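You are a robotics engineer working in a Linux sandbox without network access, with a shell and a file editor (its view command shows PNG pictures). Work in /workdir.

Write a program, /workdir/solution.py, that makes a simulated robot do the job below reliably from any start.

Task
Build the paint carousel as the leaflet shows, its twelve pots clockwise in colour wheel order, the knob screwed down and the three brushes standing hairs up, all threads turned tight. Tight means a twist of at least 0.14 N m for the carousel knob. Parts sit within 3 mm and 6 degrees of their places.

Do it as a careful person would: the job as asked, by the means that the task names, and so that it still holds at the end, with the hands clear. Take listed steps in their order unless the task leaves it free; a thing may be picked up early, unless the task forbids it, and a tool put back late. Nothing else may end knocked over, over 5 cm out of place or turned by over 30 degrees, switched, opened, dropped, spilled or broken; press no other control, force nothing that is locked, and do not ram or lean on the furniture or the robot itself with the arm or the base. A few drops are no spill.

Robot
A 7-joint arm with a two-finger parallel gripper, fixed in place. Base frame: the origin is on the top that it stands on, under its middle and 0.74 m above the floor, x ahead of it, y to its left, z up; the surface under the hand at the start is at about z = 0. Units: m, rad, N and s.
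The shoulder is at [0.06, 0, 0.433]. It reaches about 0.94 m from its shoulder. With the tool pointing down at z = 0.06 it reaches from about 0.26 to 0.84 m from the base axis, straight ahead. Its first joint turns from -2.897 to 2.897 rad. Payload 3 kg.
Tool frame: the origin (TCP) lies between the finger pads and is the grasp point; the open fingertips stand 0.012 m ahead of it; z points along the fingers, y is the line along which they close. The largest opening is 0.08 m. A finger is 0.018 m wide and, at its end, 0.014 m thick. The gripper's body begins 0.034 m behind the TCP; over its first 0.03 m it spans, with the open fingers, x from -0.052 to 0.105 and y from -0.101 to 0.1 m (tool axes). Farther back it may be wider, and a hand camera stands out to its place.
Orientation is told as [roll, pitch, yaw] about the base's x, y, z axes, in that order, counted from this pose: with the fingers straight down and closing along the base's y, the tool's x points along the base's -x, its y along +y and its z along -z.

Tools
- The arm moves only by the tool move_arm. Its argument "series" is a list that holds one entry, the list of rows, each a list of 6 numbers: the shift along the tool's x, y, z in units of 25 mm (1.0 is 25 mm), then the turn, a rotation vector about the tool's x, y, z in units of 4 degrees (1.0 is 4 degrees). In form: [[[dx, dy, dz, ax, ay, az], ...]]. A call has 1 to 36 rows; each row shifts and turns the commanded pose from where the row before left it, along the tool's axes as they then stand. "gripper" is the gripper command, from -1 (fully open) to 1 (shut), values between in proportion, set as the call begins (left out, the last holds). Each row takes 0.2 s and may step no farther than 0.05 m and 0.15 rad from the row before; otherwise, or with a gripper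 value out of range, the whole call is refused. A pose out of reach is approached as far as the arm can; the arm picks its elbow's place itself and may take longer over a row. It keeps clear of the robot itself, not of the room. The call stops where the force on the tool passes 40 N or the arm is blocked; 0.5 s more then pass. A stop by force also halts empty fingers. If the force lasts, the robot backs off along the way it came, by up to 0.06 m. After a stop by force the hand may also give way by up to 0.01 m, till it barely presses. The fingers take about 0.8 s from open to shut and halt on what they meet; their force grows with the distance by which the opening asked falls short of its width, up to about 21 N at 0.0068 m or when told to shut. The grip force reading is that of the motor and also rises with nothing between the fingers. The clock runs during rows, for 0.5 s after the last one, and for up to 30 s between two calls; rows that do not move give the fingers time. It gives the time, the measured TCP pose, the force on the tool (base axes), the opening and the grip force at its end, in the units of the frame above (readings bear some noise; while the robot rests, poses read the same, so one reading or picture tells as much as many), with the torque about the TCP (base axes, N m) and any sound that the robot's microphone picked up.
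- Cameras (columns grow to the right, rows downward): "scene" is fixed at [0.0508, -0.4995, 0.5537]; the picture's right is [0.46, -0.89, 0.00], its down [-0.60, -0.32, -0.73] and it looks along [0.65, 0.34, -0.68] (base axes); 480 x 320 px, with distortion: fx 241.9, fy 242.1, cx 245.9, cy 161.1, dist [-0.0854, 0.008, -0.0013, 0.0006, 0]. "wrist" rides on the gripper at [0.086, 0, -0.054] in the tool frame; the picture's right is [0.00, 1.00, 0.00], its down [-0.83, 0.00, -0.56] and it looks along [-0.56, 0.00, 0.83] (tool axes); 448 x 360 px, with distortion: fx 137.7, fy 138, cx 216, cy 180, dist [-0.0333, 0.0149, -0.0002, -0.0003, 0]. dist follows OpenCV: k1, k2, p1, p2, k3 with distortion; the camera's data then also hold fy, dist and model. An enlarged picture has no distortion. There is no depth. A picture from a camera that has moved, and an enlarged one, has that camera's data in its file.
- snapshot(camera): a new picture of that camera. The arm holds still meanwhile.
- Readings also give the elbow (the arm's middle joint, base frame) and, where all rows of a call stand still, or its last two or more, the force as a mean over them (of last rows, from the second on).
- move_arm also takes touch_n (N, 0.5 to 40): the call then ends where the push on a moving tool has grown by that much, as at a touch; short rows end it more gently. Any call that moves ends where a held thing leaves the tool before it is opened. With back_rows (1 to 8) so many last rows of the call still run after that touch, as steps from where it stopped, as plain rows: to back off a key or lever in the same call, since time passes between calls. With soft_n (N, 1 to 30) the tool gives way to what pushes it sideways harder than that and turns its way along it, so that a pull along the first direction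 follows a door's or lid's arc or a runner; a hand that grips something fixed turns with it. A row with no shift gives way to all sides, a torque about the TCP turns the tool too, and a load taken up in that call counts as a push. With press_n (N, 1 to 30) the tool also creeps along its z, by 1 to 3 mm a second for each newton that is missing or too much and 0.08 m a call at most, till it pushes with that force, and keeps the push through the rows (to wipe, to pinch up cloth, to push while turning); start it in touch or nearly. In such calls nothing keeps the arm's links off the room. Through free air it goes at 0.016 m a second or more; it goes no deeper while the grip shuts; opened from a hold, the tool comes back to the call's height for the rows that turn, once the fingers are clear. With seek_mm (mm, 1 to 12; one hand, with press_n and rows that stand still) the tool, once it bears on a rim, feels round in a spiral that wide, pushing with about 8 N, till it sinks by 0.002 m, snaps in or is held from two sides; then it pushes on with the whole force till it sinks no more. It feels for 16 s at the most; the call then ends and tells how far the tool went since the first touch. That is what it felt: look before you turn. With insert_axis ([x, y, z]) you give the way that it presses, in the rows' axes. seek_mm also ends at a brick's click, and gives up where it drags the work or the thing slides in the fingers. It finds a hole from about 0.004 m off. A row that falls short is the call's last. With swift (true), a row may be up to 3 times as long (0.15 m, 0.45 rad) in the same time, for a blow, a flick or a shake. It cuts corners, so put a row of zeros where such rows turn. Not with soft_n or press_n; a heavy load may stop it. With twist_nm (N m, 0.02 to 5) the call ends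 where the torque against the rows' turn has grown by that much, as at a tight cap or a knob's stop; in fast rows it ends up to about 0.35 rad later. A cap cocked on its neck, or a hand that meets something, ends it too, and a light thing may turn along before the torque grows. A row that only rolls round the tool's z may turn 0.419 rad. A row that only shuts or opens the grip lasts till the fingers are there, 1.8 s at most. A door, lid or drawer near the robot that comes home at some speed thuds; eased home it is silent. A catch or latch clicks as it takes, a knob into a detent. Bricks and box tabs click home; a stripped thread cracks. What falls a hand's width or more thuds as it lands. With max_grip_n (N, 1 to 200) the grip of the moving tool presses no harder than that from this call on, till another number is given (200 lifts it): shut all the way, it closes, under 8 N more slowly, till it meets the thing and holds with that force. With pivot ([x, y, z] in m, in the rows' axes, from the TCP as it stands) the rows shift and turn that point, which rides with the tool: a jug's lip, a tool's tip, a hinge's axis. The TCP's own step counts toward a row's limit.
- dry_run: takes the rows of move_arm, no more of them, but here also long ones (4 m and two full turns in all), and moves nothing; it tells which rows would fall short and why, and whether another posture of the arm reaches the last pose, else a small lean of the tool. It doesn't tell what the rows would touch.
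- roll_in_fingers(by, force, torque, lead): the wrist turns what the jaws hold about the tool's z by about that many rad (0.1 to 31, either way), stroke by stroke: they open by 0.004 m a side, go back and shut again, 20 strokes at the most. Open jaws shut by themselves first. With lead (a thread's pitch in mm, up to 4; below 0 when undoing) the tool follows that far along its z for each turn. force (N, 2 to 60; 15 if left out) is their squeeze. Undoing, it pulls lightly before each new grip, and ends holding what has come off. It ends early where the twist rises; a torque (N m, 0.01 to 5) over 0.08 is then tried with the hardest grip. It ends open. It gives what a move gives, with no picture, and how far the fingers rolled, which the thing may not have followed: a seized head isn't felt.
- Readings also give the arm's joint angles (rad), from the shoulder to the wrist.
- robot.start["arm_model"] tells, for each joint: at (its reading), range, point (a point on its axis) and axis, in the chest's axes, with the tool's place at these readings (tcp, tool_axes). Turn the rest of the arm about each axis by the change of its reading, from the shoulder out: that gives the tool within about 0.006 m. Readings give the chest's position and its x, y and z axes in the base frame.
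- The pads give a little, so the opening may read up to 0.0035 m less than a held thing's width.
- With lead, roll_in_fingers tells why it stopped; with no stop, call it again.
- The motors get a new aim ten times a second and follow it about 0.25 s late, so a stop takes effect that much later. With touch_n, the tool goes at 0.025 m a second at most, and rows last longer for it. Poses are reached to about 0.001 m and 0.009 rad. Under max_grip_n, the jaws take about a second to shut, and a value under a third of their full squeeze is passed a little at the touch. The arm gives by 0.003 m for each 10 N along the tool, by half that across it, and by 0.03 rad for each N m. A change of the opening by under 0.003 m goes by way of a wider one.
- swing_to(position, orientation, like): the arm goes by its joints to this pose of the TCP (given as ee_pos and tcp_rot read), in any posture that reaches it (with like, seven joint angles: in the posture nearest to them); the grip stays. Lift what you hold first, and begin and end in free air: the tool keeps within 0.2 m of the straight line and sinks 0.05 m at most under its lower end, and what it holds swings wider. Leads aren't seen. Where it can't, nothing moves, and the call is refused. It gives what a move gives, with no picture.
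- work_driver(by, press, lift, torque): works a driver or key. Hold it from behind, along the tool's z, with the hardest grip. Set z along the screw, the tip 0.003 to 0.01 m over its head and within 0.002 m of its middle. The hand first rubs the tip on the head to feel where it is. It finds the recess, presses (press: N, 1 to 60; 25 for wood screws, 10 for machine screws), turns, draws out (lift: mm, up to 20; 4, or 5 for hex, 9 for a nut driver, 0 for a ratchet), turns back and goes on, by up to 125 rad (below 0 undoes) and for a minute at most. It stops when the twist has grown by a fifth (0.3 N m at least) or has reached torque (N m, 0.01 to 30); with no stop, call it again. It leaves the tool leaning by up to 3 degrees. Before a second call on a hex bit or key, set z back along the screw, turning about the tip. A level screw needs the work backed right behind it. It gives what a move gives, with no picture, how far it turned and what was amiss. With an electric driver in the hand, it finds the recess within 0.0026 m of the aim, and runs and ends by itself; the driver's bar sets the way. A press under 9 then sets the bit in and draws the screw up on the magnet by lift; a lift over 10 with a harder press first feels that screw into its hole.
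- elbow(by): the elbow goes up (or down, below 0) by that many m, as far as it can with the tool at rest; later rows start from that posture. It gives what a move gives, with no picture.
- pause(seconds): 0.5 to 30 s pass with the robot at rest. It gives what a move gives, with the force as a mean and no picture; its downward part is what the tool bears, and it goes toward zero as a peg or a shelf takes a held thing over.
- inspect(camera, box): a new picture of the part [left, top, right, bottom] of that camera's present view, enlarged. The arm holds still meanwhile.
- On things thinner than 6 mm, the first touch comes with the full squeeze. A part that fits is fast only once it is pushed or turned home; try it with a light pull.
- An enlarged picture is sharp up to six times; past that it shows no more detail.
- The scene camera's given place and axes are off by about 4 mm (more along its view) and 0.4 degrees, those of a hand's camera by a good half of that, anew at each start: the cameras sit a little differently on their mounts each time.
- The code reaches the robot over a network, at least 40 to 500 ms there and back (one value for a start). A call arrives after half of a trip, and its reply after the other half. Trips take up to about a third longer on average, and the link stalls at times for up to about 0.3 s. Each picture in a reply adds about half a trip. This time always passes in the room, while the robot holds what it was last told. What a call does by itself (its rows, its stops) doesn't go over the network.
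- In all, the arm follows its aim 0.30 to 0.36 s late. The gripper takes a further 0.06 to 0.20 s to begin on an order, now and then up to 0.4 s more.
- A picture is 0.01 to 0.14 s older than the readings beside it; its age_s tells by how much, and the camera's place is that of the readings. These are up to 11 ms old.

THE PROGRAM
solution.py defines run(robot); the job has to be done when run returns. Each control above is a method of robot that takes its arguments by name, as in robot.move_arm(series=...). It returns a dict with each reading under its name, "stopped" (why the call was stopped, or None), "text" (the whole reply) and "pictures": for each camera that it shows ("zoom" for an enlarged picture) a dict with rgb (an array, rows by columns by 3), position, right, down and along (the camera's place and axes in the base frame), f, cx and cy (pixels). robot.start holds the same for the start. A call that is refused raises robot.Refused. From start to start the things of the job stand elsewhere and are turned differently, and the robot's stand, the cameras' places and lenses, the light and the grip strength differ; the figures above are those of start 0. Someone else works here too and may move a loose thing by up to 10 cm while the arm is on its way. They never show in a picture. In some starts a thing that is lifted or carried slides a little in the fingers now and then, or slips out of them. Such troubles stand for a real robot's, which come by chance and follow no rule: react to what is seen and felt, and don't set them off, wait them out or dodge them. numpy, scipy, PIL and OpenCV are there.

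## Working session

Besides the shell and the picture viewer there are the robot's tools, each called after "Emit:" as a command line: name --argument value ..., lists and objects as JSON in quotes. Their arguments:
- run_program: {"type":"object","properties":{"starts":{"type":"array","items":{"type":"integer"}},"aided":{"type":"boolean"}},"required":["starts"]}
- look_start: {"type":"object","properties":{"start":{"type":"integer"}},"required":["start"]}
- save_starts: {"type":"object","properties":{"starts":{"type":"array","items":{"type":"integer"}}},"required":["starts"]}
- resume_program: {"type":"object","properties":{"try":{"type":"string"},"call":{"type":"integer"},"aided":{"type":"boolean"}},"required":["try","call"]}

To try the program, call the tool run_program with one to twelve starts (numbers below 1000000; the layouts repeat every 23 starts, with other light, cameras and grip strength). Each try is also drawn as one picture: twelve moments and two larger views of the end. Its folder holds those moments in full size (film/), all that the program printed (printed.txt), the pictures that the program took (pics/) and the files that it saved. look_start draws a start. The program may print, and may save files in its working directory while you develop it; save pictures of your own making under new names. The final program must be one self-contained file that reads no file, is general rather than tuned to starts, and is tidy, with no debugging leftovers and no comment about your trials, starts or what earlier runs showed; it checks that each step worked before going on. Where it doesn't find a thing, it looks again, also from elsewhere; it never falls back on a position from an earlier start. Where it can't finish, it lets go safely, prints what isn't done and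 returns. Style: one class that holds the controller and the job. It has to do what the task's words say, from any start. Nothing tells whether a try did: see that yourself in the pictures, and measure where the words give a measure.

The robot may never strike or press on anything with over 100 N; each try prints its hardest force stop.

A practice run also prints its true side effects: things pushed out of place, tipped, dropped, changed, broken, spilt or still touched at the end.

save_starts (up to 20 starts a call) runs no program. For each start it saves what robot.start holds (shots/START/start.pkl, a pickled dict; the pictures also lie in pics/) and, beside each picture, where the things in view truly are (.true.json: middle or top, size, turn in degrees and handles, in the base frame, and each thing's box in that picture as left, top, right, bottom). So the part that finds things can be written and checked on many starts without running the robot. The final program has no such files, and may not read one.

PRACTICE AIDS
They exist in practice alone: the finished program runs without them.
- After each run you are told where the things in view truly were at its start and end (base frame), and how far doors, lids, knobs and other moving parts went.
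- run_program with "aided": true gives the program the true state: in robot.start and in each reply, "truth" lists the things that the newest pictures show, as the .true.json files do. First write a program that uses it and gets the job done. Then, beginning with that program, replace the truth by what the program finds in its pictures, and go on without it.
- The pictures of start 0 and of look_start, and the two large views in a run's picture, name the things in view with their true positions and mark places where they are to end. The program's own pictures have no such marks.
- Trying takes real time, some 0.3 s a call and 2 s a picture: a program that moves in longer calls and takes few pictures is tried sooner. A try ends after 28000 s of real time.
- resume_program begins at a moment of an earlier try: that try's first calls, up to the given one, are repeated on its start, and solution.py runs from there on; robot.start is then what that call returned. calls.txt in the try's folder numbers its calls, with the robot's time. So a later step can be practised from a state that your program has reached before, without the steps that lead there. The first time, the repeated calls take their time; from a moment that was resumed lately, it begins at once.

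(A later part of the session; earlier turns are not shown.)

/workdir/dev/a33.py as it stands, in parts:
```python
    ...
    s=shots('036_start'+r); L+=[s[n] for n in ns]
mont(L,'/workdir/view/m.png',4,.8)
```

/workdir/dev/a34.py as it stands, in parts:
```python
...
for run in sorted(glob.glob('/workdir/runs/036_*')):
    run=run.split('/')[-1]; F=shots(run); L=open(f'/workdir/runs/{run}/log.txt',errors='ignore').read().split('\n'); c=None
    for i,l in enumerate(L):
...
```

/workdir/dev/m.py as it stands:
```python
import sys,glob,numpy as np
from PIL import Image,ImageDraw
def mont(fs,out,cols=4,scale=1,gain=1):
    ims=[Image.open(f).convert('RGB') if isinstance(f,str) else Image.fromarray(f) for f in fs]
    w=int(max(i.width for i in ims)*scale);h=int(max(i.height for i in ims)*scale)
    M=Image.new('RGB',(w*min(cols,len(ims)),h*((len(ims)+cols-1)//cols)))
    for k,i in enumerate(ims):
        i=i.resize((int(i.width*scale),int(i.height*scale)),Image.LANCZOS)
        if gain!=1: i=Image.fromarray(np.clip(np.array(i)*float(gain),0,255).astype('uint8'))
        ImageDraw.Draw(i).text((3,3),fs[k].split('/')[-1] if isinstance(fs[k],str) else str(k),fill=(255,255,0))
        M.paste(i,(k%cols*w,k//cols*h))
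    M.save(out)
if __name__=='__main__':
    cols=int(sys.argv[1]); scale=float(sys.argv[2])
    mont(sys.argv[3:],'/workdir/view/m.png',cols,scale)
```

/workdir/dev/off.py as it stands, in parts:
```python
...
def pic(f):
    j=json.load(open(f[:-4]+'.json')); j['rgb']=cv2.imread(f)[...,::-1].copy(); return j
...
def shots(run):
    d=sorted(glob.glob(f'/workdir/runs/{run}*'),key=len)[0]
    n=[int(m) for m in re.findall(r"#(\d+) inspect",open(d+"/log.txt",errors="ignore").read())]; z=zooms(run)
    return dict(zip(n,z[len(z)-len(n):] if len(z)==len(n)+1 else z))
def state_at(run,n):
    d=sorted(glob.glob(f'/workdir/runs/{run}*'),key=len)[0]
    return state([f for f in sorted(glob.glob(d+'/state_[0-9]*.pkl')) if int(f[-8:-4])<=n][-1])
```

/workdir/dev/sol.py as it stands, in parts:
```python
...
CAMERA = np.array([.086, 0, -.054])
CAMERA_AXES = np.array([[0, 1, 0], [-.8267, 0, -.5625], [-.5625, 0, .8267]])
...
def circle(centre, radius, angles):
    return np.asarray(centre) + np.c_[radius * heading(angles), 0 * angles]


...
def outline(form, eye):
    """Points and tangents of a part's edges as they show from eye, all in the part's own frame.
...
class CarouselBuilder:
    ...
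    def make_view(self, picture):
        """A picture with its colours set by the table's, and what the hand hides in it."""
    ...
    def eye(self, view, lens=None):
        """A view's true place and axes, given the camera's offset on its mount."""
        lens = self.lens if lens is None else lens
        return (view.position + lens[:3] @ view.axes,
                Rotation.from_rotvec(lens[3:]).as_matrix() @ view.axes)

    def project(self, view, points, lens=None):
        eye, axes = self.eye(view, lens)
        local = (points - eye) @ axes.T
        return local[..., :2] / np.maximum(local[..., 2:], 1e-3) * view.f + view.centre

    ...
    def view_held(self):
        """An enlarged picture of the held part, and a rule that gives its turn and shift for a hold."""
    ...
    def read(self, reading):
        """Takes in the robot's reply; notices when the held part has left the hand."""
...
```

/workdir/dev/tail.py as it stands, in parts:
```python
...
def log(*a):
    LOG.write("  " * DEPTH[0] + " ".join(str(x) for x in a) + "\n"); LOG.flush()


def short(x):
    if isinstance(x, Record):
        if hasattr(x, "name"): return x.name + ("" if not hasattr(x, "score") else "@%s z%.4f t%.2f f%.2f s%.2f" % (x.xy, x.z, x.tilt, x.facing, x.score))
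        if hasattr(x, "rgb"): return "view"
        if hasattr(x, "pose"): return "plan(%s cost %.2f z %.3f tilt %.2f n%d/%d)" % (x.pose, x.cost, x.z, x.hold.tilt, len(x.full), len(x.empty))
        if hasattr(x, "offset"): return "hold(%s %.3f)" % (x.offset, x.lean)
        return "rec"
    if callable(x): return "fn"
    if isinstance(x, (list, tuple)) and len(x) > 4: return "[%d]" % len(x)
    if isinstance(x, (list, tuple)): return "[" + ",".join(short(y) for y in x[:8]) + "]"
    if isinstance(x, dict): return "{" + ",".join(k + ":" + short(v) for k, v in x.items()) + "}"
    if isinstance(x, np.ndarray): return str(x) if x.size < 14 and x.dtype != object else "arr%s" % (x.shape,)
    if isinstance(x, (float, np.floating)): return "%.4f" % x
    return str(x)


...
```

```bash
cd /workdir; sed -i 's/(x.pose, x.cost, x.z, x.hold.tilt/(x.pose, x.cost, getattr(x, "z", -1), x.hold.tilt/' dev/tail.py; sed -n 1743,1835p runs/038_start121/log.txt | grep -a -v "inspect\|^ *> \(plan_move\|locate\|measure_hold\|follow\|travel\|look\)" | cut -c1-230
```

```text
  > step brush 1 loose
    > mount brush 1
      > place_for brush 1
        > read_block
              #590 move_arm t=1132 rows=6 {} [0.5652, 0.1541, 0.2199] F [0.3, 0.0, 0.1] T [0.03, 0.0, -0.01] w 0.0395 0.1  
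          fit read_block [0.5206 0.1118 0.5989] support 0.70
        < read_block  [[0.5367 0.1228],[0.503  0.1203],[0.5221 0.0924]] 
        > hardest_hole brush 1
        < hardest_hole [0.503  0.1203]  
      < place_for [[0.503  0.1203],0.1000,0.1350]  
      > take brush 1 fn
        < plan_move plan([ 0.3228 -0.2051  0.126   1.4023 -0.72  ] cost 0.15 z 0.005 tilt 0.00 n1/1)  
        #592 move_arm t=1135 rows=3 {gripper:0.3400} [0.5652, 0.154, 0.2201] F [0.11, 0.05, 0.06] T [0.04, 0.0, 0.0] w 0.0268 0.1  
          #593 move_arm t=1141 rows=23 {} [0.3222, -0.204, 0.2017] F [1.0, -0.4, -1.1] T [-0.05, -0.02, 0.04] w 0.0268 0.1  
          > find_parts [view] [] [[ 0.0051 -0.6033],[ 0.6051 -0.0033]] 0.6000
          < find_parts {}  
        < follow_moves False  
        > measure_part brush 1
            fit fit_part [-0.0007 -0.0008 -0.      0.     -0.     -0.    ] support 0.68
          < locate brush 1@[ 0.3221 -0.2059] z0.0050 t0.00 f-2.86 s0.68  TRUE [] 
            fit fit_part [-0.     -0.0012  0.      0.     -0.      0.    ] support 0.65
          < locate brush 1@[ 0.3221 -0.2059] z0.0050 t0.00 f-2.75 s0.65  TRUE [] 
        #596 move_arm t=1142 rows=2 {} [0.3222, -0.2058, 0.2017] F [-0.1, 0.3, -0.3] T [-0.02, 0.03, -0.03] w 0.0268 0.0  
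        #597 move_arm t=1146 rows=9 {touch_n:4.0000} [0.3218, -0.2065, 0.1265] F [-0.8, -0.1, 0.0] T [0.01, -0.03, 0.03] w 0.0268 0.1  
        #598 move_arm t=1148 rows=2 {} [0.3218, -0.2063, 0.1255] F [0.1, -0.5, 0.3] T [0.03, 0.0, 0.01] w 0.0268 0.1  
        #599 move_arm t=1149 rows=3 {gripper:1.0000} [0.3215, -0.2055, 0.1254] F [-0.05, 0.03, -0.11] T [0.0, -0.01, -0.02] w 0.01 26.1  
        #600 move_arm t=1152 rows=8 {} [0.3224, -0.2061, 0.1672] F [0.0, 0.4, -0.7] T [0.01, -0.03, -0.01] w 0.01 25.8  
        #601 move_arm t=1153 rows=3 {} [0.3222, -0.2062, 0.1956] F [-0.2, 0.3, 0.9] T [0.04, -0.01, -0.01] w 0.01 26.4  
      < take True  
      > bring fn
          #602 move_arm t=1155 rows=6 {} [0.322, -0.2047, 0.3209] F [-0.1, -0.1, 0.2] T [0.01, -0.01, -0.01] w 0.01 26.4  
          #603 move_arm t=1160 rows=20 {} [0.5226, 0.1248, 0.3194] F [0.6, 0.2, -0.2] T [0.03, 0.0, 0.01] w 0.01 25.9  
          > swing [ 0.5222  0.1248  0.3204  3.3741 -0.724 ] [ 0.2563  0.375   0.0001  1.8352  0.0158  1.6551 -3.1223]
            #604 swing_to t=1162 rows=  [0.5222, 0.125, 0.3205] F [0.6, 0.3, -0.2] T [0.01, 0.0, 0.0] w 0.01 25.9  
            #605 pause t=1163 rows= {seconds:0.5000} [0.5222, 0.1248, 0.3204] F [0.18, 0.07, 0.11] T [-0.02, 0.0, 0.0] w 0.01 26.2  
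          < swing True  
          #606 move_arm t=1164 rows=2 {} [0.5226, 0.1248, 0.3094] F [-0.3, 0.0, 0.0] T [0.01, -0.03, -0.04] w 0.0099 25.8  
        < measure_hold True hold([ 0.0003 -0.      0.1225] -0.687) TRUE [] 
          #608 move_arm t=1166 rows=2 {} [0.5222, 0.1246, 0.3117] F [0.5, -1.2, 0.0] T [-0.01, 0.02, 0.03] w 0.0099 26.2  
        < measure_hold False hold([ 0.0003 -0.      0.123 ] -0.687) TRUE [] 
        #610 move_arm t=1168 rows=3 {touch_n:4.0000} [0.5219, 0.1248, 0.3014] F [0.5, 0.9, -0.4] T [0.02, 0.02, 0.01] w 0.0099 27.0  
        #611 move_arm t=1169 rows=3 {touch_n:4.0000} [0.502, 0.1205, 0.3015] F [0.7, 0.6, -0.4] T [-0.02, 0.01, 0.05] w 0.0099 26.3  
      < bring plan([ 0.5027  0.1202  0.2225  3.3741 -0.6872] cost 0.00 z 0.100 tilt 0.00 n3/1)  
      > insert plan([ 0.5027  0.1202  0.2225  3.3741 -0.6872] cost 0.00 z 0.100 tilt 0.00 n3/1) 0.1350 0.0055
        #612 move_arm t=1172 rows=8 {touch_n:4.0000} [0.5028, 0.1201, 0.2699] F [0.1, -0.2, -0.7] T [0.0, 0.01, 0.01] w 0.0099 26.2  
        #613 move_arm t=1173 rows=3 {touch_n:4.0000} [0.5028, 0.1201, 0.2634] F [-0.3, 0.4, -0.2] T [0.0, -0.01, -0.03] w 0.0099 25.6  
        < measure_hold True hold([ 0.0003 -0.      0.1226] -0.666) TRUE [] 
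        #615 move_arm t=1175 rows=3 {touch_n:4.0000} [0.5031, 0.1205, 0.2698] F [-0.5, 0.6, 0.5] T [0.07, 0.09, 0.0] w 0.0099 25.8  
        #616 move_arm t=1176 rows=3 {touch_n:4.0000} [0.5023, 0.1202, 0.2621] F [-0.1, 0.9, 0.8] T [0.03, 0.09, -0.01] w 0.0099 26.3  
        < measure_hold True hold([0.0003 0.     0.1227] -0.626) TRUE [] 
        #618 move_arm t=1178 rows=3 {touch_n:4.0000} [0.5034, 0.1208, 0.2702] F [-0.6, 1.6, 0.7] T [0.18, 0.13, -0.01] w 0.01 26.4  
        #619 move_arm t=1179 rows=3 {touch_n:4.0000} [0.5027, 0.1211, 0.262] F [-1.5, 1.6, 0.6] T [0.15, 0.07, -0.04] w 0.01 25.5  
        < measure_hold True hold([0.0003 0.     0.1225] -0.599) TRUE [] 
        #621 move_arm t=1181 rows=3 {touch_n:4.0000} [0.5012, 0.1203, 0.2698] F [-0.9, 1.4, 0.1] T [0.09, 0.09, 0.01] w 0.01 25.7  
        #622 move_arm t=1182 rows=3 {touch_n:4.0000} [0.5019, 0.12, 0.2631] F [-1.8, 0.4, -0.1] T [0.11, 0.15, -0.03] w 0.01 25.9  
        < measure_hold True hold([0.0003 0.     0.1226] -0.577) TRUE [] 
        #624 move_arm t=1184 rows=3 {touch_n:4.0000} [0.5037, 0.1191, 0.269] F [-1.5, 2.7, -1.1] T [0.24, 0.21, 0.01] w 0.01 26.2  
        #625 move_arm t=1185 rows=3 {touch_n:4.0000} [0.5034, 0.1201, 0.2622] F [-0.8, 0.9, -0.1] T [0.12, 0.12, 0.01] w 0.01 26.0  
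        < measure_hold True hold([ 0.0003 -0.      0.1222] -0.494) TRUE [] 
        #627 move_arm t=1187 rows=3 {touch_n:4.0000} [0.5034, 0.1209, 0.2695] F [-0.6, 2.2, -0.1] T [0.07, 0.13, 0.03] w 0.01 25.6  
        #628 move_arm t=1188 rows=3 {touch_n:4.0000} [0.5031, 0.1214, 0.2622] F [-0.5, 1.1, -0.8] T [0.12, 0.1, 0.01] w 0.0099 26.1  
        < measure_hold True hold([ 0.0003 -0.      0.1224] -0.481) TRUE [] 
      ! insert RuntimeError('the brush 1 does not go in')
    ! mount RuntimeError('the brush 1 does not go in')
  ! step RuntimeError('the brush 1 does not go in')
```

```bash
cd /workdir; sed -n 1994,2099p runs/038_start131/log.txt | grep -a  "measure_hold\|insert\|^ *#.*touch\|bring\|plan_move pl\|locate br\|read_block  " | grep -a -v "> measure_hold" | cut -c1-230; echo; sed -n 1917,2009p runs/038_start120/log.txt | grep -a  "measure_hold\|insert\|^ *#.*touch\|bring\|plan_move pl\|locate br\|read_block  " | grep -a -v "> measure_hold" | cut -c1-230
```

```text
        < read_block  [[0.3405 0.4895],[0.3091 0.4772],[0.3355 0.4561]] 
        < plan_move plan([ 0.4081  0.0806  0.126   2.2925 -0.72  ] cost 0.15 z 0.005 tilt 0.00 n1/1)  
          < locate brush 1@[0.4074 0.0818] z0.0050 t0.00 f-2.56 s0.77  TRUE [] 
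          < locate brush 1@[0.4074 0.0818] z0.0050 t0.00 f-2.55 s0.77  TRUE [] 
        #706 move_arm t=1341 rows=9 {touch_n:4.0000} [0.4075, 0.0817, 0.1256] F [0.0, -0.1, -0.5] T [-0.02, -0.02, -0.02] w 0.0267 0.0  
      > bring fn
        < measure_hold True hold([-0.0002 -0.      0.1234] -0.706) TRUE [] 
        < measure_hold False hold([-0.0003 -0.      0.1237] -0.704) TRUE [] 
        #718 move_arm t=1362 rows=2 {touch_n:4.0000} [0.3193, 0.4945, 0.3022] F [0.0, -0.2, -0.2] T [0.0, -0.01, -0.04] w 0.0099 36.2  
        #719 move_arm t=1364 rows=3 {touch_n:4.0000} [0.3099, 0.4784, 0.3028] F [0.3, -0.4, -0.7] T [0.02, 0.0, 0.0] w 0.0099 37.5  
      < bring plan([ 0.3092  0.4774  0.2234  4.1987 -0.7061] cost 0.00 z 0.100 tilt 0.00 n3/1)  
      > insert plan([ 0.3092  0.4774  0.2234  4.1987 -0.7061] cost 0.00 z 0.100 tilt 0.00 n3/1) 0.1350 0.0055
        #720 move_arm t=1367 rows=8 {touch_n:4.0000} [0.309, 0.4766, 0.271] F [0.2, -0.4, -0.2] T [0.02, 0.05, 0.0] w 0.0099 37.4  
        #721 move_arm t=1368 rows=3 {touch_n:4.0000} [0.3092, 0.4767, 0.2635] F [-0.1, -0.3, 0.4] T [0.0, 0.01, 0.02] w 0.0099 37.0  
        < measure_hold False hold([-0.0003 -0.      0.1236] -0.704) TRUE [] 
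        #723 move_arm t=1370 rows=7 {touch_n:4.0000} [0.308, 0.477, 0.2558] F [0.0, 0.8, 1.4] T [-0.01, -0.03, -0.02] w 0.0099 36.6 STOP stopped in row 6: the force on the tool changed by as much a {'stopped in row 6': "the force 
        < measure_hold False hold([-0.0003 -0.      0.1237] -0.704) TRUE [] 
        #725 move_arm t=1372 rows=4 {touch_n:4.0000} [0.3093, 0.4778, 0.2697] F [-0.4, 0.1, 0.6] T [0.01, -0.02, -0.04] w 0.0099 37.6  
        #726 move_arm t=1374 rows=3 {touch_n:4.0000} [0.3095, 0.4777, 0.2637] F [0.0, -0.3, -0.2] T [0.0, -0.04, 0.0] w 0.0099 37.2  
        < measure_hold False hold([-0.0003 -0.      0.1235] -0.700) TRUE [] 
        #728 move_arm t=1376 rows=7 {touch_n:4.0000} [0.3096, 0.4779, 0.256] F [-0.3, 0.0, 0.7] T [-0.03, -0.01, -0.02] w 0.0099 37.0 STOP stopped in row 7: the force on the tool changed by as much a {'stopped in row 7': "the forc
        < measure_hold False hold([-0.0003 -0.      0.1233] -0.700) TRUE [] 
        #730 move_arm t=1378 rows=4 {touch_n:4.0000} [0.3088, 0.4783, 0.2695] F [0.3, 0.1, 0.6] T [0.04, -0.01, -0.03] w 0.0099 37.0  
        #731 move_arm t=1379 rows=3 {touch_n:4.0000} [0.3081, 0.4789, 0.264] F [-0.1, 0.5, 0.3] T [0.0, -0.02, -0.01] w 0.0099 37.2  
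        < measure_hold True hold([-0.0002  0.      0.1235] -0.713) TRUE [] 
        #733 move_arm t=1381 rows=3 {touch_n:4.0000} [0.3089, 0.4754, 0.2697] F [0.1, 0.4, 0.2] T [-0.01, 0.0, 0.0] w 0.0099 36.8  
        #734 move_arm t=1382 rows=3 {touch_n:4.0000} [0.3085, 0.4766, 0.2637] F [-0.1, 0.2, -0.4] T [-0.01, -0.04, -0.03] w 0.0099 36.9  
        < measure_hold True hold([-0.0003  0.      0.1235] -0.697) TRUE [] 
        #736 move_arm t=1384 rows=3 {touch_n:4.0000} [0.3109, 0.4779, 0.2709] F [-0.8, -0.1, 0.0] T [0.0, 0.02, -0.01] w 0.0099 36.9  
        #737 move_arm t=1385 rows=3 {touch_n:4.0000} [0.3097, 0.4774, 0.2636] F [-0.3, 0.3, -0.2] T [0.0, 0.0, 0.02] w 0.0099 37.2  
        < measure_hold True hold([-0.0002 -0.      0.1234] -0.710) TRUE [] 
        #739 move_arm t=1387 rows=3 {touch_n:4.0000} [0.309, 0.4781, 0.2705] F [-0.4, 0.0, -0.5] T [-0.04, -0.01, -0.01] w 0.0099 37.1  
        #740 move_arm t=1388 rows=3 {touch_n:4.0000} [0.3087, 0.4792, 0.263] F [-0.3, 1.4, -0.5] T [0.01, -0.02, 0.02] w 0.0099 37.0  
        < measure_hold False hold([-0.0002 -0.      0.1235] -0.706) TRUE [] 
        #742 move_arm t=1391 rows=7 {touch_n:4.0000} [0.308, 0.478, 0.2557] F [-0.3, 0.4, 0.5] T [0.01, 0.01, 0.04] w 0.0099 37.1 STOP stopped in row 7: the force on the tool changed by as much a {'stopped in row 7': "the force on
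        < measure_hold False hold([-0.0002 -0.      0.1236] -0.706) TRUE [] 
      ! insert RuntimeError('the brush 1 does not go in')

        < read_block  [[0.2961 0.2735],[0.265  0.2866],[0.2692 0.2531]] 
        < plan_move plan([ 0.6408  0.4585  0.126   2.4723 -0.72  ] cost 0.12 z 0.005 tilt 0.00 n1/1)  
          < locate brush 1@[0.6422 0.459 ] z0.0050 t0.00 f0.61 s0.68  TRUE [] 
          < locate brush 1@[0.6422 0.459 ] z0.0050 t0.00 f0.56 s0.69  TRUE [] 
        #639 move_arm t=1228 rows=9 {touch_n:4.0000} [0.6423, 0.4582, 0.1262] F [0.0, -0.5, -0.5] T [0.0, 0.0, 0.01] w 0.027 0.0  
      > bring fn
        < measure_hold True hold([ 0.0001 -0.      0.123 ] -0.694) TRUE [] 
        < measure_hold False hold([ 0.0001 -0.      0.1231] -0.689) TRUE [] 
        #650 move_arm t=1246 rows=2 {touch_n:4.0000} [0.2821, 0.2678, 0.3017] F [0.1, 1.1, -0.4] T [-0.03, 0.01, -0.02] w 0.01 20.8  
        #651 move_arm t=1248 rows=3 {touch_n:4.0000} [0.2695, 0.2529, 0.3018] F [-0.4, 0.6, -0.4] T [0.0, -0.03, 0.0] w 0.01 21.3  
      < bring plan([ 0.2691  0.253   0.223   3.989  -0.6942] cost 0.00 z 0.100 tilt 0.00 n3/1)  
      > insert plan([ 0.2691  0.253   0.223   3.989  -0.6942] cost 0.00 z 0.100 tilt 0.00 n3/1) 0.1350 0.0055
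        #652 move_arm t=1250 rows=8 {touch_n:4.0000} [0.2695, 0.2531, 0.2713] F [-0.3, 0.4, 0.5] T [0.01, 0.01, 0.05] w 0.01 21.2  
        #653 move_arm t=1251 rows=3 {touch_n:4.0000} [0.2688, 0.2525, 0.2629] F [-0.6, 0.5, -0.7] T [0.02, -0.02, -0.01] w 0.01 20.3  
        < measure_hold True hold([ 0.0001 -0.      0.1229] -0.673) TRUE [] 
        #655 move_arm t=1253 rows=3 {touch_n:4.0000} [0.2692, 0.2531, 0.2699] F [-0.4, -0.6, 0.1] T [-0.03, 0.02, 0.04] w 0.01 21.3  
        #656 move_arm t=1254 rows=3 {touch_n:4.0000} [0.2695, 0.2529, 0.263] F [-0.8, 0.0, -0.5] T [-0.01, -0.02, -0.02] w 0.01 20.7  
        < measure_hold True hold([ 0.0001 -0.      0.1227] -0.646) TRUE [] 
        #658 move_arm t=1256 rows=3 {touch_n:4.0000} [0.2689, 0.2544, 0.2697] F [-0.7, -1.4, 0.2] T [-0.16, 0.02, -0.03] w 0.01 20.8  
        #659 move_arm t=1257 rows=3 {touch_n:4.0000} [0.2686, 0.254, 0.2623] F [0.1, 0.4, 0.0] T [-0.01, 0.01, 0.02] w 0.01 21.3  
        < measure_hold True hold([ 0.0001 -0.      0.1224] -0.597) TRUE [] 
        #661 move_arm t=1259 rows=3 {touch_n:4.0000} [0.2684, 0.252, 0.2696] F [-0.1, -0.6, 0.3] T [-0.1, 0.03, -0.02] w 0.01 21.4  
        #662 move_arm t=1260 rows=3 {touch_n:4.0000} [0.2681, 0.2522, 0.2623] F [0.3, -0.5, 0.2] T [-0.02, 0.05, 0.0] w 0.01 21.2  
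        < measure_hold True hold([ 0.0001 -0.      0.1227] -0.577) TRUE [] 
        #664 move_arm t=1262 rows=3 {touch_n:4.0000} [0.2703, 0.2527, 0.2693] F [-0.3, -1.1, -1.8] T [-0.11, 0.03, 0.03] w 0.01 20.9  
        #665 move_arm t=1263 rows=3 {touch_n:4.0000} [0.2711, 0.2532, 0.2629] F [-0.1, -2.3, 0.0] T [-0.14, -0.01, -0.01] w 0.01 20.8  
        < measure_hold True hold([ 0.0001 -0.      0.1226] -0.552) TRUE [] 
        #667 move_arm t=1265 rows=3 {touch_n:4.0000} [0.2687, 0.255, 0.27] F [1.1, -0.6, -0.5] T [-0.12, -0.02, 0.01] w 0.01 21.0  
        #668 move_arm t=1266 rows=3 {touch_n:4.0000} [0.2681, 0.2539, 0.2623] F [0.4, -0.4, 0.0] T [-0.01, -0.03, 0.02] w 0.01 21.0  
        < measure_hold True hold([ 0.0001 -0.      0.1228] -0.515) TRUE [] 
      ! insert RuntimeError('the brush 1 does not go in')
```

```bash
cd /workdir/dev; grep -a -h "measure_hold .* hold" ../runs/038_start1*/log.txt | grep -a "0.12[0-9]* *\]" | awk '{print}' | grep -a -v "TRUE \[\]" | head -3 | cut -c1-250; cat > a41.py <<'E'
from off import *
import re
tiles=[]
for run in ('038_start118','038_start119','038_start121','038_start131','038_start117','038_start120','038_start123','038_start125','038_start128','038_start130'):
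    L=open(f'/workdir/runs/{run}/log.txt',errors='ignore').read().split('\n'); s=shots(run)
    name=None; first=False
    for i,l in enumerate(L):
        m=re.search(r'> take (brush \d)',l)
        if m: name=m.group(1); first=True
        m=re.search(r'plan_move plan\(\[(.*?)\] .* tilt (\S+)',l)
        if m: pl=[float(v) for v in m.group(1).split()]; tilt=float(m.group(2))
        if name and first and '< measure_hold' in l:
            first=False
            if tilt: continue
            n=int(re.search(r'#(\d+) inspect',L[i-1]).group(1))
            c=state_at(run,n); b=c.parts[name]; c.held=b; b.state='held'
            c.hold=Record(offset=np.array([0,0,.121]),lean=pl[4],tilt=0.,yaw=None,sweep=0.,outline=None); c.opening=.0102
            view=c.make_view(pic(s[n])); tool = view.axes.T @ CAMERA_AXES
            c.axes=tool; c.tcp=view.position-tool@CAMERA; c.snap=lambda *a: view
            _,place=c.view_held(); turn,shift=place(np.r_[c.hold.offset,c.hold.lean])
            pts,_=outline(b.shape,(c.eye(view)[0]-shift)@turn)
            pts=np.vstack([pts,circle([0,0,0],.0025,np.arange(12)*np.pi/6)])
            px=c.project(view,pts@turn.T+shift)
            im=cv2.resize(pic(s[n])['rgb'],None,fx=5,fy=5,interpolation=cv2.INTER_CUBIC); im=np.uint8(255*(im/255.)**.6)
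            for p in (px+.5)*5-.5: cv2.circle(im,tuple(int(v) for v in p),1,(255,0,255),-1)
            im=cv2.copyMakeBorder(im,100,100,100,100,0)
            t=[]
            for z in (0,.106):
                u,v=np.int32(c.project(view,np.array([0,0,z])@turn.T+shift)*5)+100
                t.append(im[v-70:v+70,u-75:u+75])
            t=np.vstack(t)[...,::-1].copy()
            cv2.putText(t,run[-3:]+' '+name[-1]+' %.2f'%pl[4],(2,12),0,.45,(0,255,255),1); cv2.putText(t,l.split('hold(')[1][15:32],(2,150),0,.45,(0,255,255),1)
            tiles.append(t)
while len(tiles)%10: tiles.append(tiles[0]*0)
cv2.imwrite('/workdir/view/m.png',np.vstack([np.hstack(tiles[k:k+10]) for k in range(0,len(tiles),10)]))
E
python a41.py
```

```text
        < measure_hold False hold([0.0013 0.0003 0.0385] -0.253) TRUE@236 {'centre': [0.446, 0.386, 0.104], 'size': [0.034, 0.034, 0.046], 'yaw': 58.0, 'tilt': 0, 'foot_top_z': [0.081, 0.127]} EST [0.4472 0.3868 0.104 ] 
        < measure_hold False hold([0.0011 0.0005 0.0381] 0.000) TRUE@272 {'centre': [0.485, 0.351, 0.103], 'size': [0.034, 0.034, 0.046], 'yaw': -15.0, 'tilt': 0, 'foot_top_z': [0.08, 0.127]} EST [0.4864 0.3512 0.1036] 
        < measure_hold False hold([0.0014 0.0007 0.0459] 0.002) TRUE@301 {'centre': [0.499, 0.303, 0.103], 'size': [0.034, 0.034, 0.046], 'yaw': 100.0, 'tilt': 0, 'foot_top_z': [0.08, 0.126]} EST [0.5007 0.302  0.1033] 
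```

View /workdir/view/m.png

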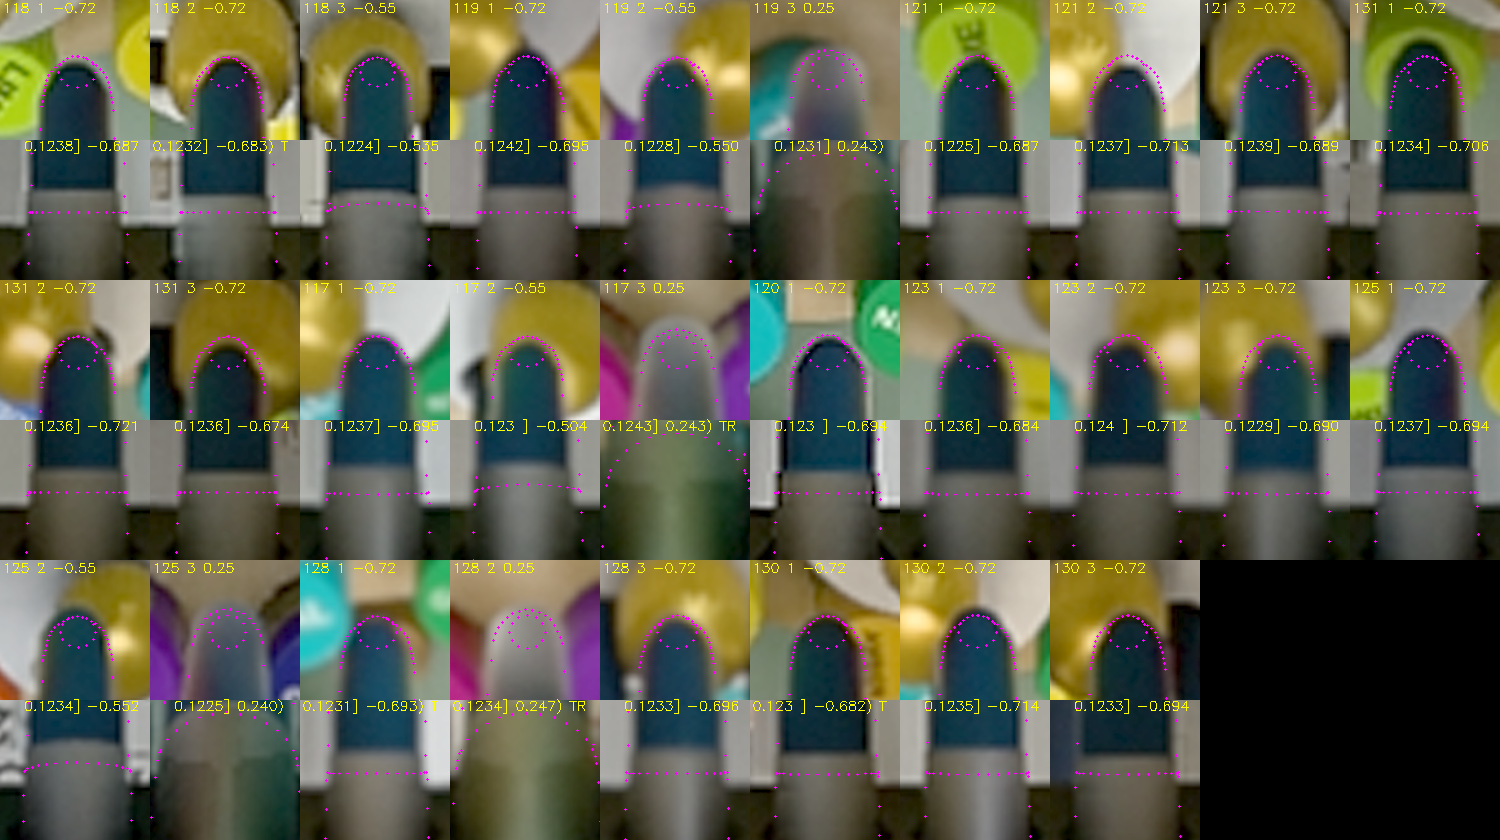

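```bash
cd /workdir; sed -n 2612,2876p runs/038_start124/log.txt | grep -a -v "inspect\|^ *> \(plan_move\|locate\|measure_hold\|follow\|travel\)\|fit fit_part" | cut -c1-210 | sed 's/move_arm //; s/^ *//' | sed -n 1,150p
```

```text
> step brush 1 loose
> mount brush 1
> place_for brush 1
> read_block
> look_down [0.279  0.3479] 0.3000
#841 t=1649 rows=6 {} [0.2829, 0.4099, 0.2196] F [-0.5, 0.2, -0.3] T [0.0, 0.03, 0.01] w 0.0397 0.0  
fit read_block [0.2786 0.3477 1.8825] support 0.70
< read_block  [[0.2727 0.3663],[0.2656 0.3333],[0.2977 0.3436]] 
> hardest_hole brush 1
< hardest_hole [0.2656 0.3333]  
< place_for [[0.2656 0.3333],0.1000,0.1350]  
> take brush 1 fn
< plan_move plan([ 0.5448  0.4608  0.126   0.737  -0.55  ] cost 0.05 z 0.005 tilt 0.00 n1/1)  
#843 t=1652 rows=3 {gripper:0.3400} [0.283, 0.4098, 0.2197] F [0.02, -0.19, 0.19] T [-0.03, -0.02, 0.01] w 0.0268 0.1  
#844 t=1656 rows=13 {} [0.5464, 0.4615, 0.2035] F [1.1, 0.7, 0.3] T [0.0, -0.02, -0.01] w 0.0268 0.1  
#845 t=1657 rows=2 {} [0.5447, 0.4614, 0.202] F [-0.1, -0.3, 0.5] T [0.0, 0.02, -0.03] w 0.0268 0.1  
> find_parts [view] [] [[0.1689 0.0929],[0.7689 0.6929]] 0.6000
< find_parts {}  
< follow_moves False  
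> measure_part brush 1
< locate brush 1@[0.5461 0.4614] z0.0050 t0.00 f2.23 s0.77  TRUE [] 
< locate brush 1@[0.546  0.4614] z0.0050 t0.00 f2.19 s0.77  TRUE [] 
#848 t=1659 rows=2 {} [0.5454, 0.4609, 0.2019] F [-0.2, -0.5, -0.2] T [-0.02, 0.0, -0.02] w 0.0268 0.0  
#849 t=1663 rows=9 {touch_n:4.0000} [0.5455, 0.4615, 0.1261] F [0.3, 0.4, 0.2] T [0.0, 0.03, -0.03] w 0.0268 0.2  
#850 t=1665 rows=3 {gripper:1.0000} [0.5456, 0.4615, 0.1261] F [0.04, 0.01, -0.17] T [0.01, -0.02, -0.01] w 0.0103 44.3  
#851 t=1668 rows=8 {} [0.5461, 0.4607, 0.1659] F [-0.1, 0.2, 0.8] T [0.02, 0.03, -0.01] w 0.0103 44.6  
#852 t=1669 rows=3 {} [0.5455, 0.4612, 0.196] F [0.1, -0.1, 0.0] T [-0.01, 0.01, 0.02] w 0.0103 43.9  
< take True  
> bring fn
#853 t=1671 rows=3 {} [0.5464, 0.4606, 0.2216] F [0.3, -0.1, -0.3] T [-0.02, -0.01, -0.05] w 0.0103 44.4  
#854 t=1678 rows=28 {} [0.2835, 0.3444, 0.31] F [-0.9, -0.8, 0.3] T [0.04, 0.01, 0.0] w 0.0103 43.9  
> swing [ 0.2837  0.3423  0.3101  3.6051 -0.543 ] [ 0.8956  0.0511  0.0002  2.3072  0.2271  1.2917 -2.8291]
< swing False  
#855 t=1679 rows=2 {} [0.2829, 0.3418, 0.3096] F [0.2, 0.1, -0.5] T [-0.01, 0.02, 0.01] w 0.0103 44.3  
< measure_hold True hold([-0.0002  0.      0.1232] -0.603) TRUE [] 
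#857 t=1681 rows=3 {} [0.282, 0.3458, 0.3131] F [-0.3, -0.2, -0.4] T [0.0, 0.01, 0.01] w 0.0103 44.2  
> swing [ 0.2818  0.3453  0.3122  3.7791 -0.603 ] [ 0.9248  0.1053  0.0003  2.2328  0.1642  1.3896 -2.9326]
< swing False  
< measure_hold True hold([-0.0002 -0.      0.1237] -0.680) TRUE [] 
#859 t=1683 rows=5 {} [0.2772, 0.3503, 0.3123] F [0.0, -0.5, 0.5] T [0.01, 0.0, -0.02] w 0.0103 44.1  
> swing [ 0.2767  0.3501  0.3127  4.1271 -0.6803] [ 1.0092  0.175   0.      2.1444  0.0149  1.5024 -3.1242]
< swing False  
< measure_hold False hold([-0.0002 -0.      0.1239] -0.680) TRUE [] 
#861 t=1685 rows=2 {touch_n:4.0000} [0.2766, 0.3491, 0.3031] F [-0.1, -0.2, -0.4] T [0.0, 0.01, 0.01] w 0.0103 44.3  
#862 t=1687 rows=3 {touch_n:4.0000} [0.2657, 0.3343, 0.3026] F [-0.6, 0.6, -0.6] T [0.02, -0.03, 0.0] w 0.0103 44.4  
< bring plan([ 0.2657  0.3334  0.2237  4.1271 -0.6803] cost 0.02 z 0.100 tilt 0.00 n3/1)  
> insert plan([ 0.2657  0.3334  0.2237  4.1271 -0.6803] cost 0.02 z 0.100 tilt 0.00 n3/1) 0.1350 0.0055
#863 t=1690 rows=8 {touch_n:4.0000} [0.2658, 0.3335, 0.2704] F [0.1, 0.5, -0.2] T [0.03, 0.05, -0.03] w 0.0103 43.5  
#864 t=1691 rows=3 {touch_n:4.0000} [0.2649, 0.3329, 0.2637] F [-0.4, -0.4, -1.2] T [0.04, 0.01, 0.0] w 0.0103 44.2  
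< measure_hold False hold([-0.0002 -0.      0.124 ] -0.680) TRUE [] 
#866 t=1694 rows=7 {touch_n:4.0000} [0.2658, 0.3333, 0.2525] F [-0.6, -0.3, -0.1] T [-0.01, 0.01, 0.06] w 0.0103 44.2  
> lower 0.1000 True
#867 t=1696 rows=6 {touch_n:6.0000} [0.2659, 0.3332, 0.2283] F [-0.9, -1.3, 0.4] T [-0.13, 0.08, -0.01] w 0.0103 43.6  
#868 t=1698 rows=6 {touch_n:3.0000} [0.2665, 0.333, 0.2216] F [-2.4, -2.0, 0.0] T [-0.19, 0.15, 0.0] w 0.0103 43.9  
> release plan([ 0.2657  0.3334  0.2237  4.1271 -0.6803] cost 0.02 z 0.100 tilt 0.00 n3/1) 0.1000 mounted
#869 t=1700 rows=3 {gripper:0.3400} [0.2667, 0.3337, 0.2218] F [-0.52, -0.65, 0.16] T [-0.01, -0.01, 0.01] w 0.0263 0.0  
#870 t=1702 rows=4 {} [0.2664, 0.334, 0.2339] F [-0.3, -0.4, 0.6] T [0.01, 0.02, 0.0] w 0.0263 0.0  
#871 t=1704 rows=5 {} [0.2669, 0.3337, 0.3121] F [-0.6, 0.1, -0.4] T [0.04, 0.02, -0.02] w 0.0263 0.0  
> sits brush 1 [0.2656 0.3333] 0.1000
> look_down [0.2656 0.3333] 0.4032 0 0.1200 None
#872 t=1707 rows=8 {} [0.2868, 0.3592, 0.3494] F [0.4, -0.2, 0.1] T [-0.04, -0.01, 0.01] w 0.0263 0.0  
> swing [0.2873 0.3594 0.3492 4.0181 0.    ] [ 1.0069 -0.2504  0.      2.5775 -0.0001  0.8146 -3.0113]
< swing False  
< locate   TRUE [] 
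> look_down [0.2656 0.3333] 0.4032 0 0.1200 1.6133
#874 t=1711 rows=15 {} [0.2937, 0.3124, 0.3493] F [-0.7, 0.6, 0.0] T [0.01, -0.04, -0.01] w 0.0263 0.0  
> swing [0.2932 0.3134 0.3492 2.5181 0.    ] [ 0.9313 -0.3599  0.      2.6817 -0.      0.8199 -1.5869]
< swing False  
< locate brush 1@[0.2754 0.3234] z0.1000 t0.14 f-0.83 s0.48  TRUE [] 
< sits False  
! mount RuntimeError('the brush 1 does not sit in its place')
! step RuntimeError('the brush 1 does not sit in its place')
> recover
> measure_post
> look_down [0.279  0.3479] 0.3000
#876 t=1714 rows=7 {} [0.2289, 0.3852, 0.2642] F [-0.3, -0.3, -0.1] T [-0.01, 0.0, 0.03] w 0.0263 0.2  
> swing [0.2288 0.3847 0.2645 2.5089 0.35  ] [ 1.247  -0.0185  0.0003  2.5668 -0.4905  0.7663 -0.8759]
#877 swing_to t=1718 rows=  [0.2287, 0.3846, 0.2648] F [0.3, 0.4, 0.6] T [-0.04, 0.01, 0.02] w 0.0263 0.1  
#878 pause t=1720 rows= {seconds:0.5000} [0.2287, 0.3845, 0.2648] F [0.04, -0.03, 0.05] T [0.01, -0.01, 0.0] w 0.0263 0.0  
< swing True  
#879 t=1721 rows=3 {} [0.2289, 0.3846, 0.2199] F [-0.2, -0.2, -0.4] T [-0.02, 0.0, 0.02] w 0.0263 0.2  
> find_parts [view] [] [[-0.0222  0.0481],[0.5778 0.6481]] 0.6000
< find_parts {}  
< follow_moves False  
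fit sight_post [0.2794 0.3482] support 0.72
< measure_post  [0.2794 0.3482] TRUE@881 {'centre': [0.28, 0.348, 0.074], 'size': [0.149, 0.149, 0.147], 'yaw': 0.0, 'tilt': 0, 'foot_top_z': [0.0, 0.147]} 
> read_wheel
> look_down [0.2794 0.3482] 0.3000
#882 t=1724 rows=4 {} [0.2396, 0.3971, 0.2189] F [-0.2, -0.5, -0.4] T [0.04, -0.01, 0.01] w 0.0263 0.0  
> swing [0.2398 0.3963 0.2198 2.2587 0.35  ] [ 1.2229  0.1557 -0.002   2.4748 -0.4495  0.7464 -0.6697]
#883 swing_to t=1726 rows=  [0.2399, 0.3967, 0.2196] F [0.6, 0.3, -0.2] T [0.01, 0.02, -0.01] w 0.0263 0.0  
#884 pause t=1727 rows= {seconds:0.5000} [0.2399, 0.3966, 0.2195] F [0.01, 0.01, 0.14] T [0.0, 0.02, 0.02] w 0.0263 0.1  
< swing True  
fit read_wheel [0.2783 0.3472 1.5582] support 0.51
< read_wheel  p0 [0.2796 0.4472] centre [0.2783 0.3472] 
> step brush 1 lost
> find brush 1
> sits brush 1 [0.2656 0.3333] 0.1000
> look_down [0.2656 0.3333] 0.4032 0 0.1200 None
#886 t=1729 rows=3 {} [0.2399, 0.3966, 0.2655] F [-0.2, -0.1, 0.1] T [0.04, -0.03, 0.0] w 0.0263 0.0  
#887 t=1731 rows=7 {} [0.2795, 0.3029, 0.3485] F [0.4, -0.4, -0.5] T [0.02, 0.01, 0.01] w 0.0263 0.1  
< locate   TRUE [] 
> look_down [0.2656 0.3333] 0.4032 0 0.1200 -0.3889
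#889 t=1736 rows=15 {} [0.237, 0.316, 0.3495] F [1.0, 0.7, -0.2] T [-0.01, -0.03, 0.01] w 0.0263 0.0  
< locate brush 1@[0.2527 0.3136] z0.1000 t0.43 f0.51 s0.57  TRUE [] 
< sits False  
> look_down [0.2656 0.3333] 0.3300 0.3500 0.0000 None
#891 t=1738 rows=7 {} [0.3188, 0.3652, 0.2492] F [0.3, 0.4, -0.5] T [0.0, -0.07, 0.02] w 0.0263 0.1  
> find_rack [view,view]
> blobs [view,view] brush 1 0.0063 [[-0.356 -0.12 ],[0.908 0.716]]
< blobs []  
> look_down [0.2656 0.3333] 0.3300 0.0000 0.1200 2.5000
#894 t=1741 rows=3 {} [0.319, 0.3644, 0.2897] F [-0.2, -0.7, 0.4] T [0.01, 0.0, 0.01] w 0.0263 0.1  
#895 t=1748 rows=29 {} [0.2972, 0.3456, 0.2893] F [0.3, -0.1, -0.2] T [-0.02, 0.02, -0.02] w 0.0263 0.0  
#896 t=1749 rows=2 {} [0.2969, 0.3449, 0.2755] F [0.4, 0.3, -0.1] T [0.0, 0.0, 0.0] w 0.0263 0.0  
> find_rack [view,view]
> blobs [view,view] brush 1 0.0063 [[-0.356 -0.12 ],[0.908 0.716]]
< blobs []  
> survey 0.3500
#899 t=1753 rows=8 {} [0.2972, 0.3467, 0.4407] F [-0.4, -0.8, -0.3] T [-0.02, -0.01, -0.05] w 0.0263 0.0  
#900 t=1760 rows=33 {} [0.411, -0.0002, 0.5022] F [0.7, 0.3, 0.1] T [-0.02, 0.02, 0.01] w 0.0263 0.0  
#901 t=1762 rows=2 {} [0.4101, 0.0006, 0.499] F [-0.1, -0.1, 0.4] T [0.0, 0.03, -0.01] w 0.0263 0.0  
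#905 t=1766 rows=8 {} [0.3745, 0.1517, 0.5008] F [-0.4, -0.5, -0.6] T [0.04, 0.0, -0.03] w 0.0263 0.0  
#909 t=1769 rows=8 {} [0.2773, 0.274, 0.4997] F [0.2, -0.8, -0.5] T [-0.01, 0.04, -0.01] w 0.0263 0.2  
#913 t=1773 rows=8 {} [0.1367, 0.3422, 0.4999] F [1.0, 0.5, -0.8] T [-0.05, 0.0, -0.02] w 0.0263 0.0  
> swing [0.1367 0.3415 0.5    1.35   0.08  ] [ 1.3498 -0.6079 -0.      2.4571  0.      1.3725 -0.0003]
#914 swing_to t=1775 rows=  [0.1363, 0.3415, 0.4999] F [0.5, 0.2, 0.1] T [-0.02, 0.01, -0.02] w 0.0263 0.1  
#915 pause t=1776 rows= {seconds:0.5000} [0.1363, 0.3415, 0.5] F [0.16, -0.07, -0.02] T [0.02, 0.0, -0.01] w 0.0263 0.1  
< swing True  
#919 t=1780 rows=8 {} [-0.0243, 0.3651, 0.4992] F [0.2, 0.0, 0.2] T [0.01, 0.02, -0.01] w 0.0263 0.1  
#920 t=1781 rows=2 {} [-0.025, 0.3641, 0.5002] F [0.6, -0.1, -0.2] T [-0.02, 0.05, 0.0] w 0.0263 0.1  
< survey [15]  
> find_rack [15]
< locate brush 2@[0.5927 0.4624] z0.0050 t0.00 f0.94 s0.75  TRUE [] 
< locate brush 3@[0.631  0.4501] z0.0050 t0.00 f-0.16 s0.75  TRUE [] 
> blobs [15] brush 1 0.0063 [[-0.356 -0.12 ],[0.908 0.716]]
< blobs []  
> survey 0.4500
#924 t=1785 rows=4 {} [-0.025, 0.3631, 0.4407] F [0.4, 1.5, 0.4] T [-0.03, 0.01, 0.0] w 0.0263 0.0  
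#925 t=1793 rows=34 {} [0.5106, 0.0002, 0.4991] F [-0.2, -0.8, 0.2] T [0.03, 0.02, -0.03] w 0.0263 0.1  
> swing [0.51 0.   0.5  0.   0.08] [ 0.0004 -0.2893 -0.      2.1893  0.0001  1.3216  0.0003]
#926 swing_to t=1795 rows=  [0.5102, 0.0003, 0.4999] F [0.6, 0.0, 0.2] T [-0.01, 0.0, -0.01] w 0.0263 0.0  
#927 pause t=1796 rows= {seconds:0.5000} [0.5101, 0.0002, 0.5001] F [-0.14, 0.29, 0.07] T [-0.01, -0.03, -0.02] w 0.0263 0.1  
< swing True  
#931 t=1800 rows=10 {} [0.4657, 0.1955, 0.4995] F [0.2, -0.3, -0.3] T [0.03, 0.01, 0.01] w 0.0263 0.0  
#935 t=1804 rows=10 {} [0.3398, 0.3535, 0.5] F [-0.7, 0.6, 0.0] T [0.02, 0.01, -0.02] w 0.0263 0.1  
> swing [0.3397 0.3525 0.5    0.9    0.08  ] [ 0.9001 -0.2889 -0.      2.189   0.0001  1.3216 -0.    ]
#936 swing_to t=1806 rows=  [0.3396, 0.3527, 0.5] F [-0.5, 0.6, 0.3] T [0.0, 0.04, 0.05] w 0.0263 0.0  
#937 pause t=1807 rows= {seconds:0.5000} [0.3396, 0.3528, 0.5001] F [-0.01, 0.1, 0.11] T [0.02, 0.05, -0.04] w 0.0263 0.2  
< swing True  
```

```bash
cd /workdir; sed -n 2333,2394p runs/038_start120/log.txt | grep -a -v "inspect\|^ *> \(locate\|measure_hold\|follow\|travel\)\|fit fit_part" | cut -c1-200 | sed 's/move_arm //; s/^ *//' | uniq -c | head -50
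```

```text
      1 > step brush 2 loose
      1 > mount brush 2
      1 > place_for brush 2
      1 > read_block
      1 > look_down [0.2768 0.271 ] 0.3000
      1 #790 t=1471 rows=14 {} [0.2215, 0.3008, 0.2647] F [0.0, 0.5, -0.2] T [0.02, -0.02, -0.03] w 0.0269 0.1  
      1 > swing [0.222  0.3006 0.2645 2.646  0.35  ] [ 1.1689 -0.2616  0.0044  2.8529 -0.5792  0.6706 -0.9931]
      1 #791 swing_to t=1473 rows=  [0.222, 0.3003, 0.2647] F [-0.4, -0.2, -1.0] T [0.0, 0.0, 0.0] w 0.0269 0.1  
      1 #792 pause t=1474 rows= {seconds:0.5000} [0.222, 0.3004, 0.2647] F [0.04, 0.13, 0.13] T [0.03, -0.01, 0.0] w 0.0269 0.0  
      1 < swing True  
      1 #793 t=1476 rows=3 {} [0.2214, 0.3002, 0.2198] F [0.7, -0.4, 0.2] T [-0.02, -0.01, 0.0] w 0.0269 0.0  
      1 fit read_block [0.2767 0.2715 0.0178] support 0.79
      1 < read_block  [[0.2962 0.2718],[0.2673 0.2544]] 
      1 > hardest_hole brush 2
      1 < hardest_hole [0.2673 0.2544]  
      1 < place_for [[0.2673 0.2544],0.1000,0.1350]  
      1 > take brush 2 fn
      1 > plan_move brush 2 [10] fn
      1 < plan_move   cpu 18.9
      1 < take False  cpu 18.9
      1 > move_aside brush 2
      1 > take brush 2 fn
      1 > plan_move brush 2 [14] fn
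      1 < plan_move   cpu 24.4
      1 > plan_tight brush 2 fn
      1 > wriggle_out [ 0.5457  0.4692  0.126  -0.554   1.2   ] 0.0264 None []
      1 < wriggle_out [12]  
      1 > wriggle_out [ 0.5457  0.4692  0.166  -0.554   1.2   ] 0.0104 arr(143, 3) [brush 2]
      1 > wriggle_out [ 0.5457  0.4692  0.126  -0.51    1.15  ] 0.0264 None []
      1 < wriggle_out [12]  
      1 > wriggle_out [ 0.5457  0.4692  0.166  -0.51    1.15  ] 0.0104 arr(143, 3) [brush 2]
      1 > wriggle_out [ 0.5457  0.4692  0.126  -0.466   1.1   ] 0.0264 None []
      1 < wriggle_out [13]  
      1 > wriggle_out [ 0.5457  0.4692  0.166  -0.466   1.1   ] 0.0104 arr(143, 3) [brush 2]
      1 > wriggle_out [ 0.5457  0.4692  0.126  -0.422   1.05  ] 0.0264 None []
      1 < wriggle_out [13]  
      1 > wriggle_out [ 0.5457  0.4692  0.166  -0.422   1.05  ] 0.0104 arr(143, 3) [brush 2]
      1 > wriggle_out [0.5457 0.4692 0.126  2.79   1.    ] 0.0264 None []
      1 < wriggle_out [11]  
      1 > wriggle_out [0.5457 0.4692 0.166  2.79   1.    ] 0.0104 arr(143, 3) [brush 2]
      1 > wriggle_out [0.5457 0.4692 0.126  1.734  0.3   ] 0.0264 None []
      1 < wriggle_out [12]  
      1 > wriggle_out [0.5457 0.4692 0.166  1.734  0.3   ] 0.0104 arr(143, 3) [brush 2]
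      1 > wriggle_out [ 0.5457  0.4692  0.126   2.35   -0.3   ] 0.0264 None []
      1 < wriggle_out [5]  
      1 > wriggle_out [ 0.5457  0.4692  0.166   2.35   -0.3   ] 0.0104 arr(143, 3) [brush 2]
      1 > wriggle_out [0.5457 0.4692 0.126  1.734  0.55  ] 0.0264 None []
      1 < wriggle_out [11]  
      1 > wriggle_out [0.5457 0.4692 0.166  1.734  0.55  ] 0.0104 arr(143, 3) [brush 2]
      1 > wriggle_out [0.5457 0.4692 0.126  2.79   0.95  ] 0.0264 None []
```

```bash
cd /workdir/dev; python - <<'E'
from off import *
s=shots('038_start124')
ks=[k for k in s if 855<k<895]
print(ks)
s2=shots('038_start120')
k2=[k for k in s2 if 780<k<800]; print(k2)
mont([s[k] for k in ks][:10]+[s2[k] for k in k2][:2],'/workdir/view/m.png',4,.9)
E
```

```text
[856, 858, 860, 865, 873, 875, 880, 881, 885, 888, 890, 892, 893]
[781, 789, 794, 796, 797]
```

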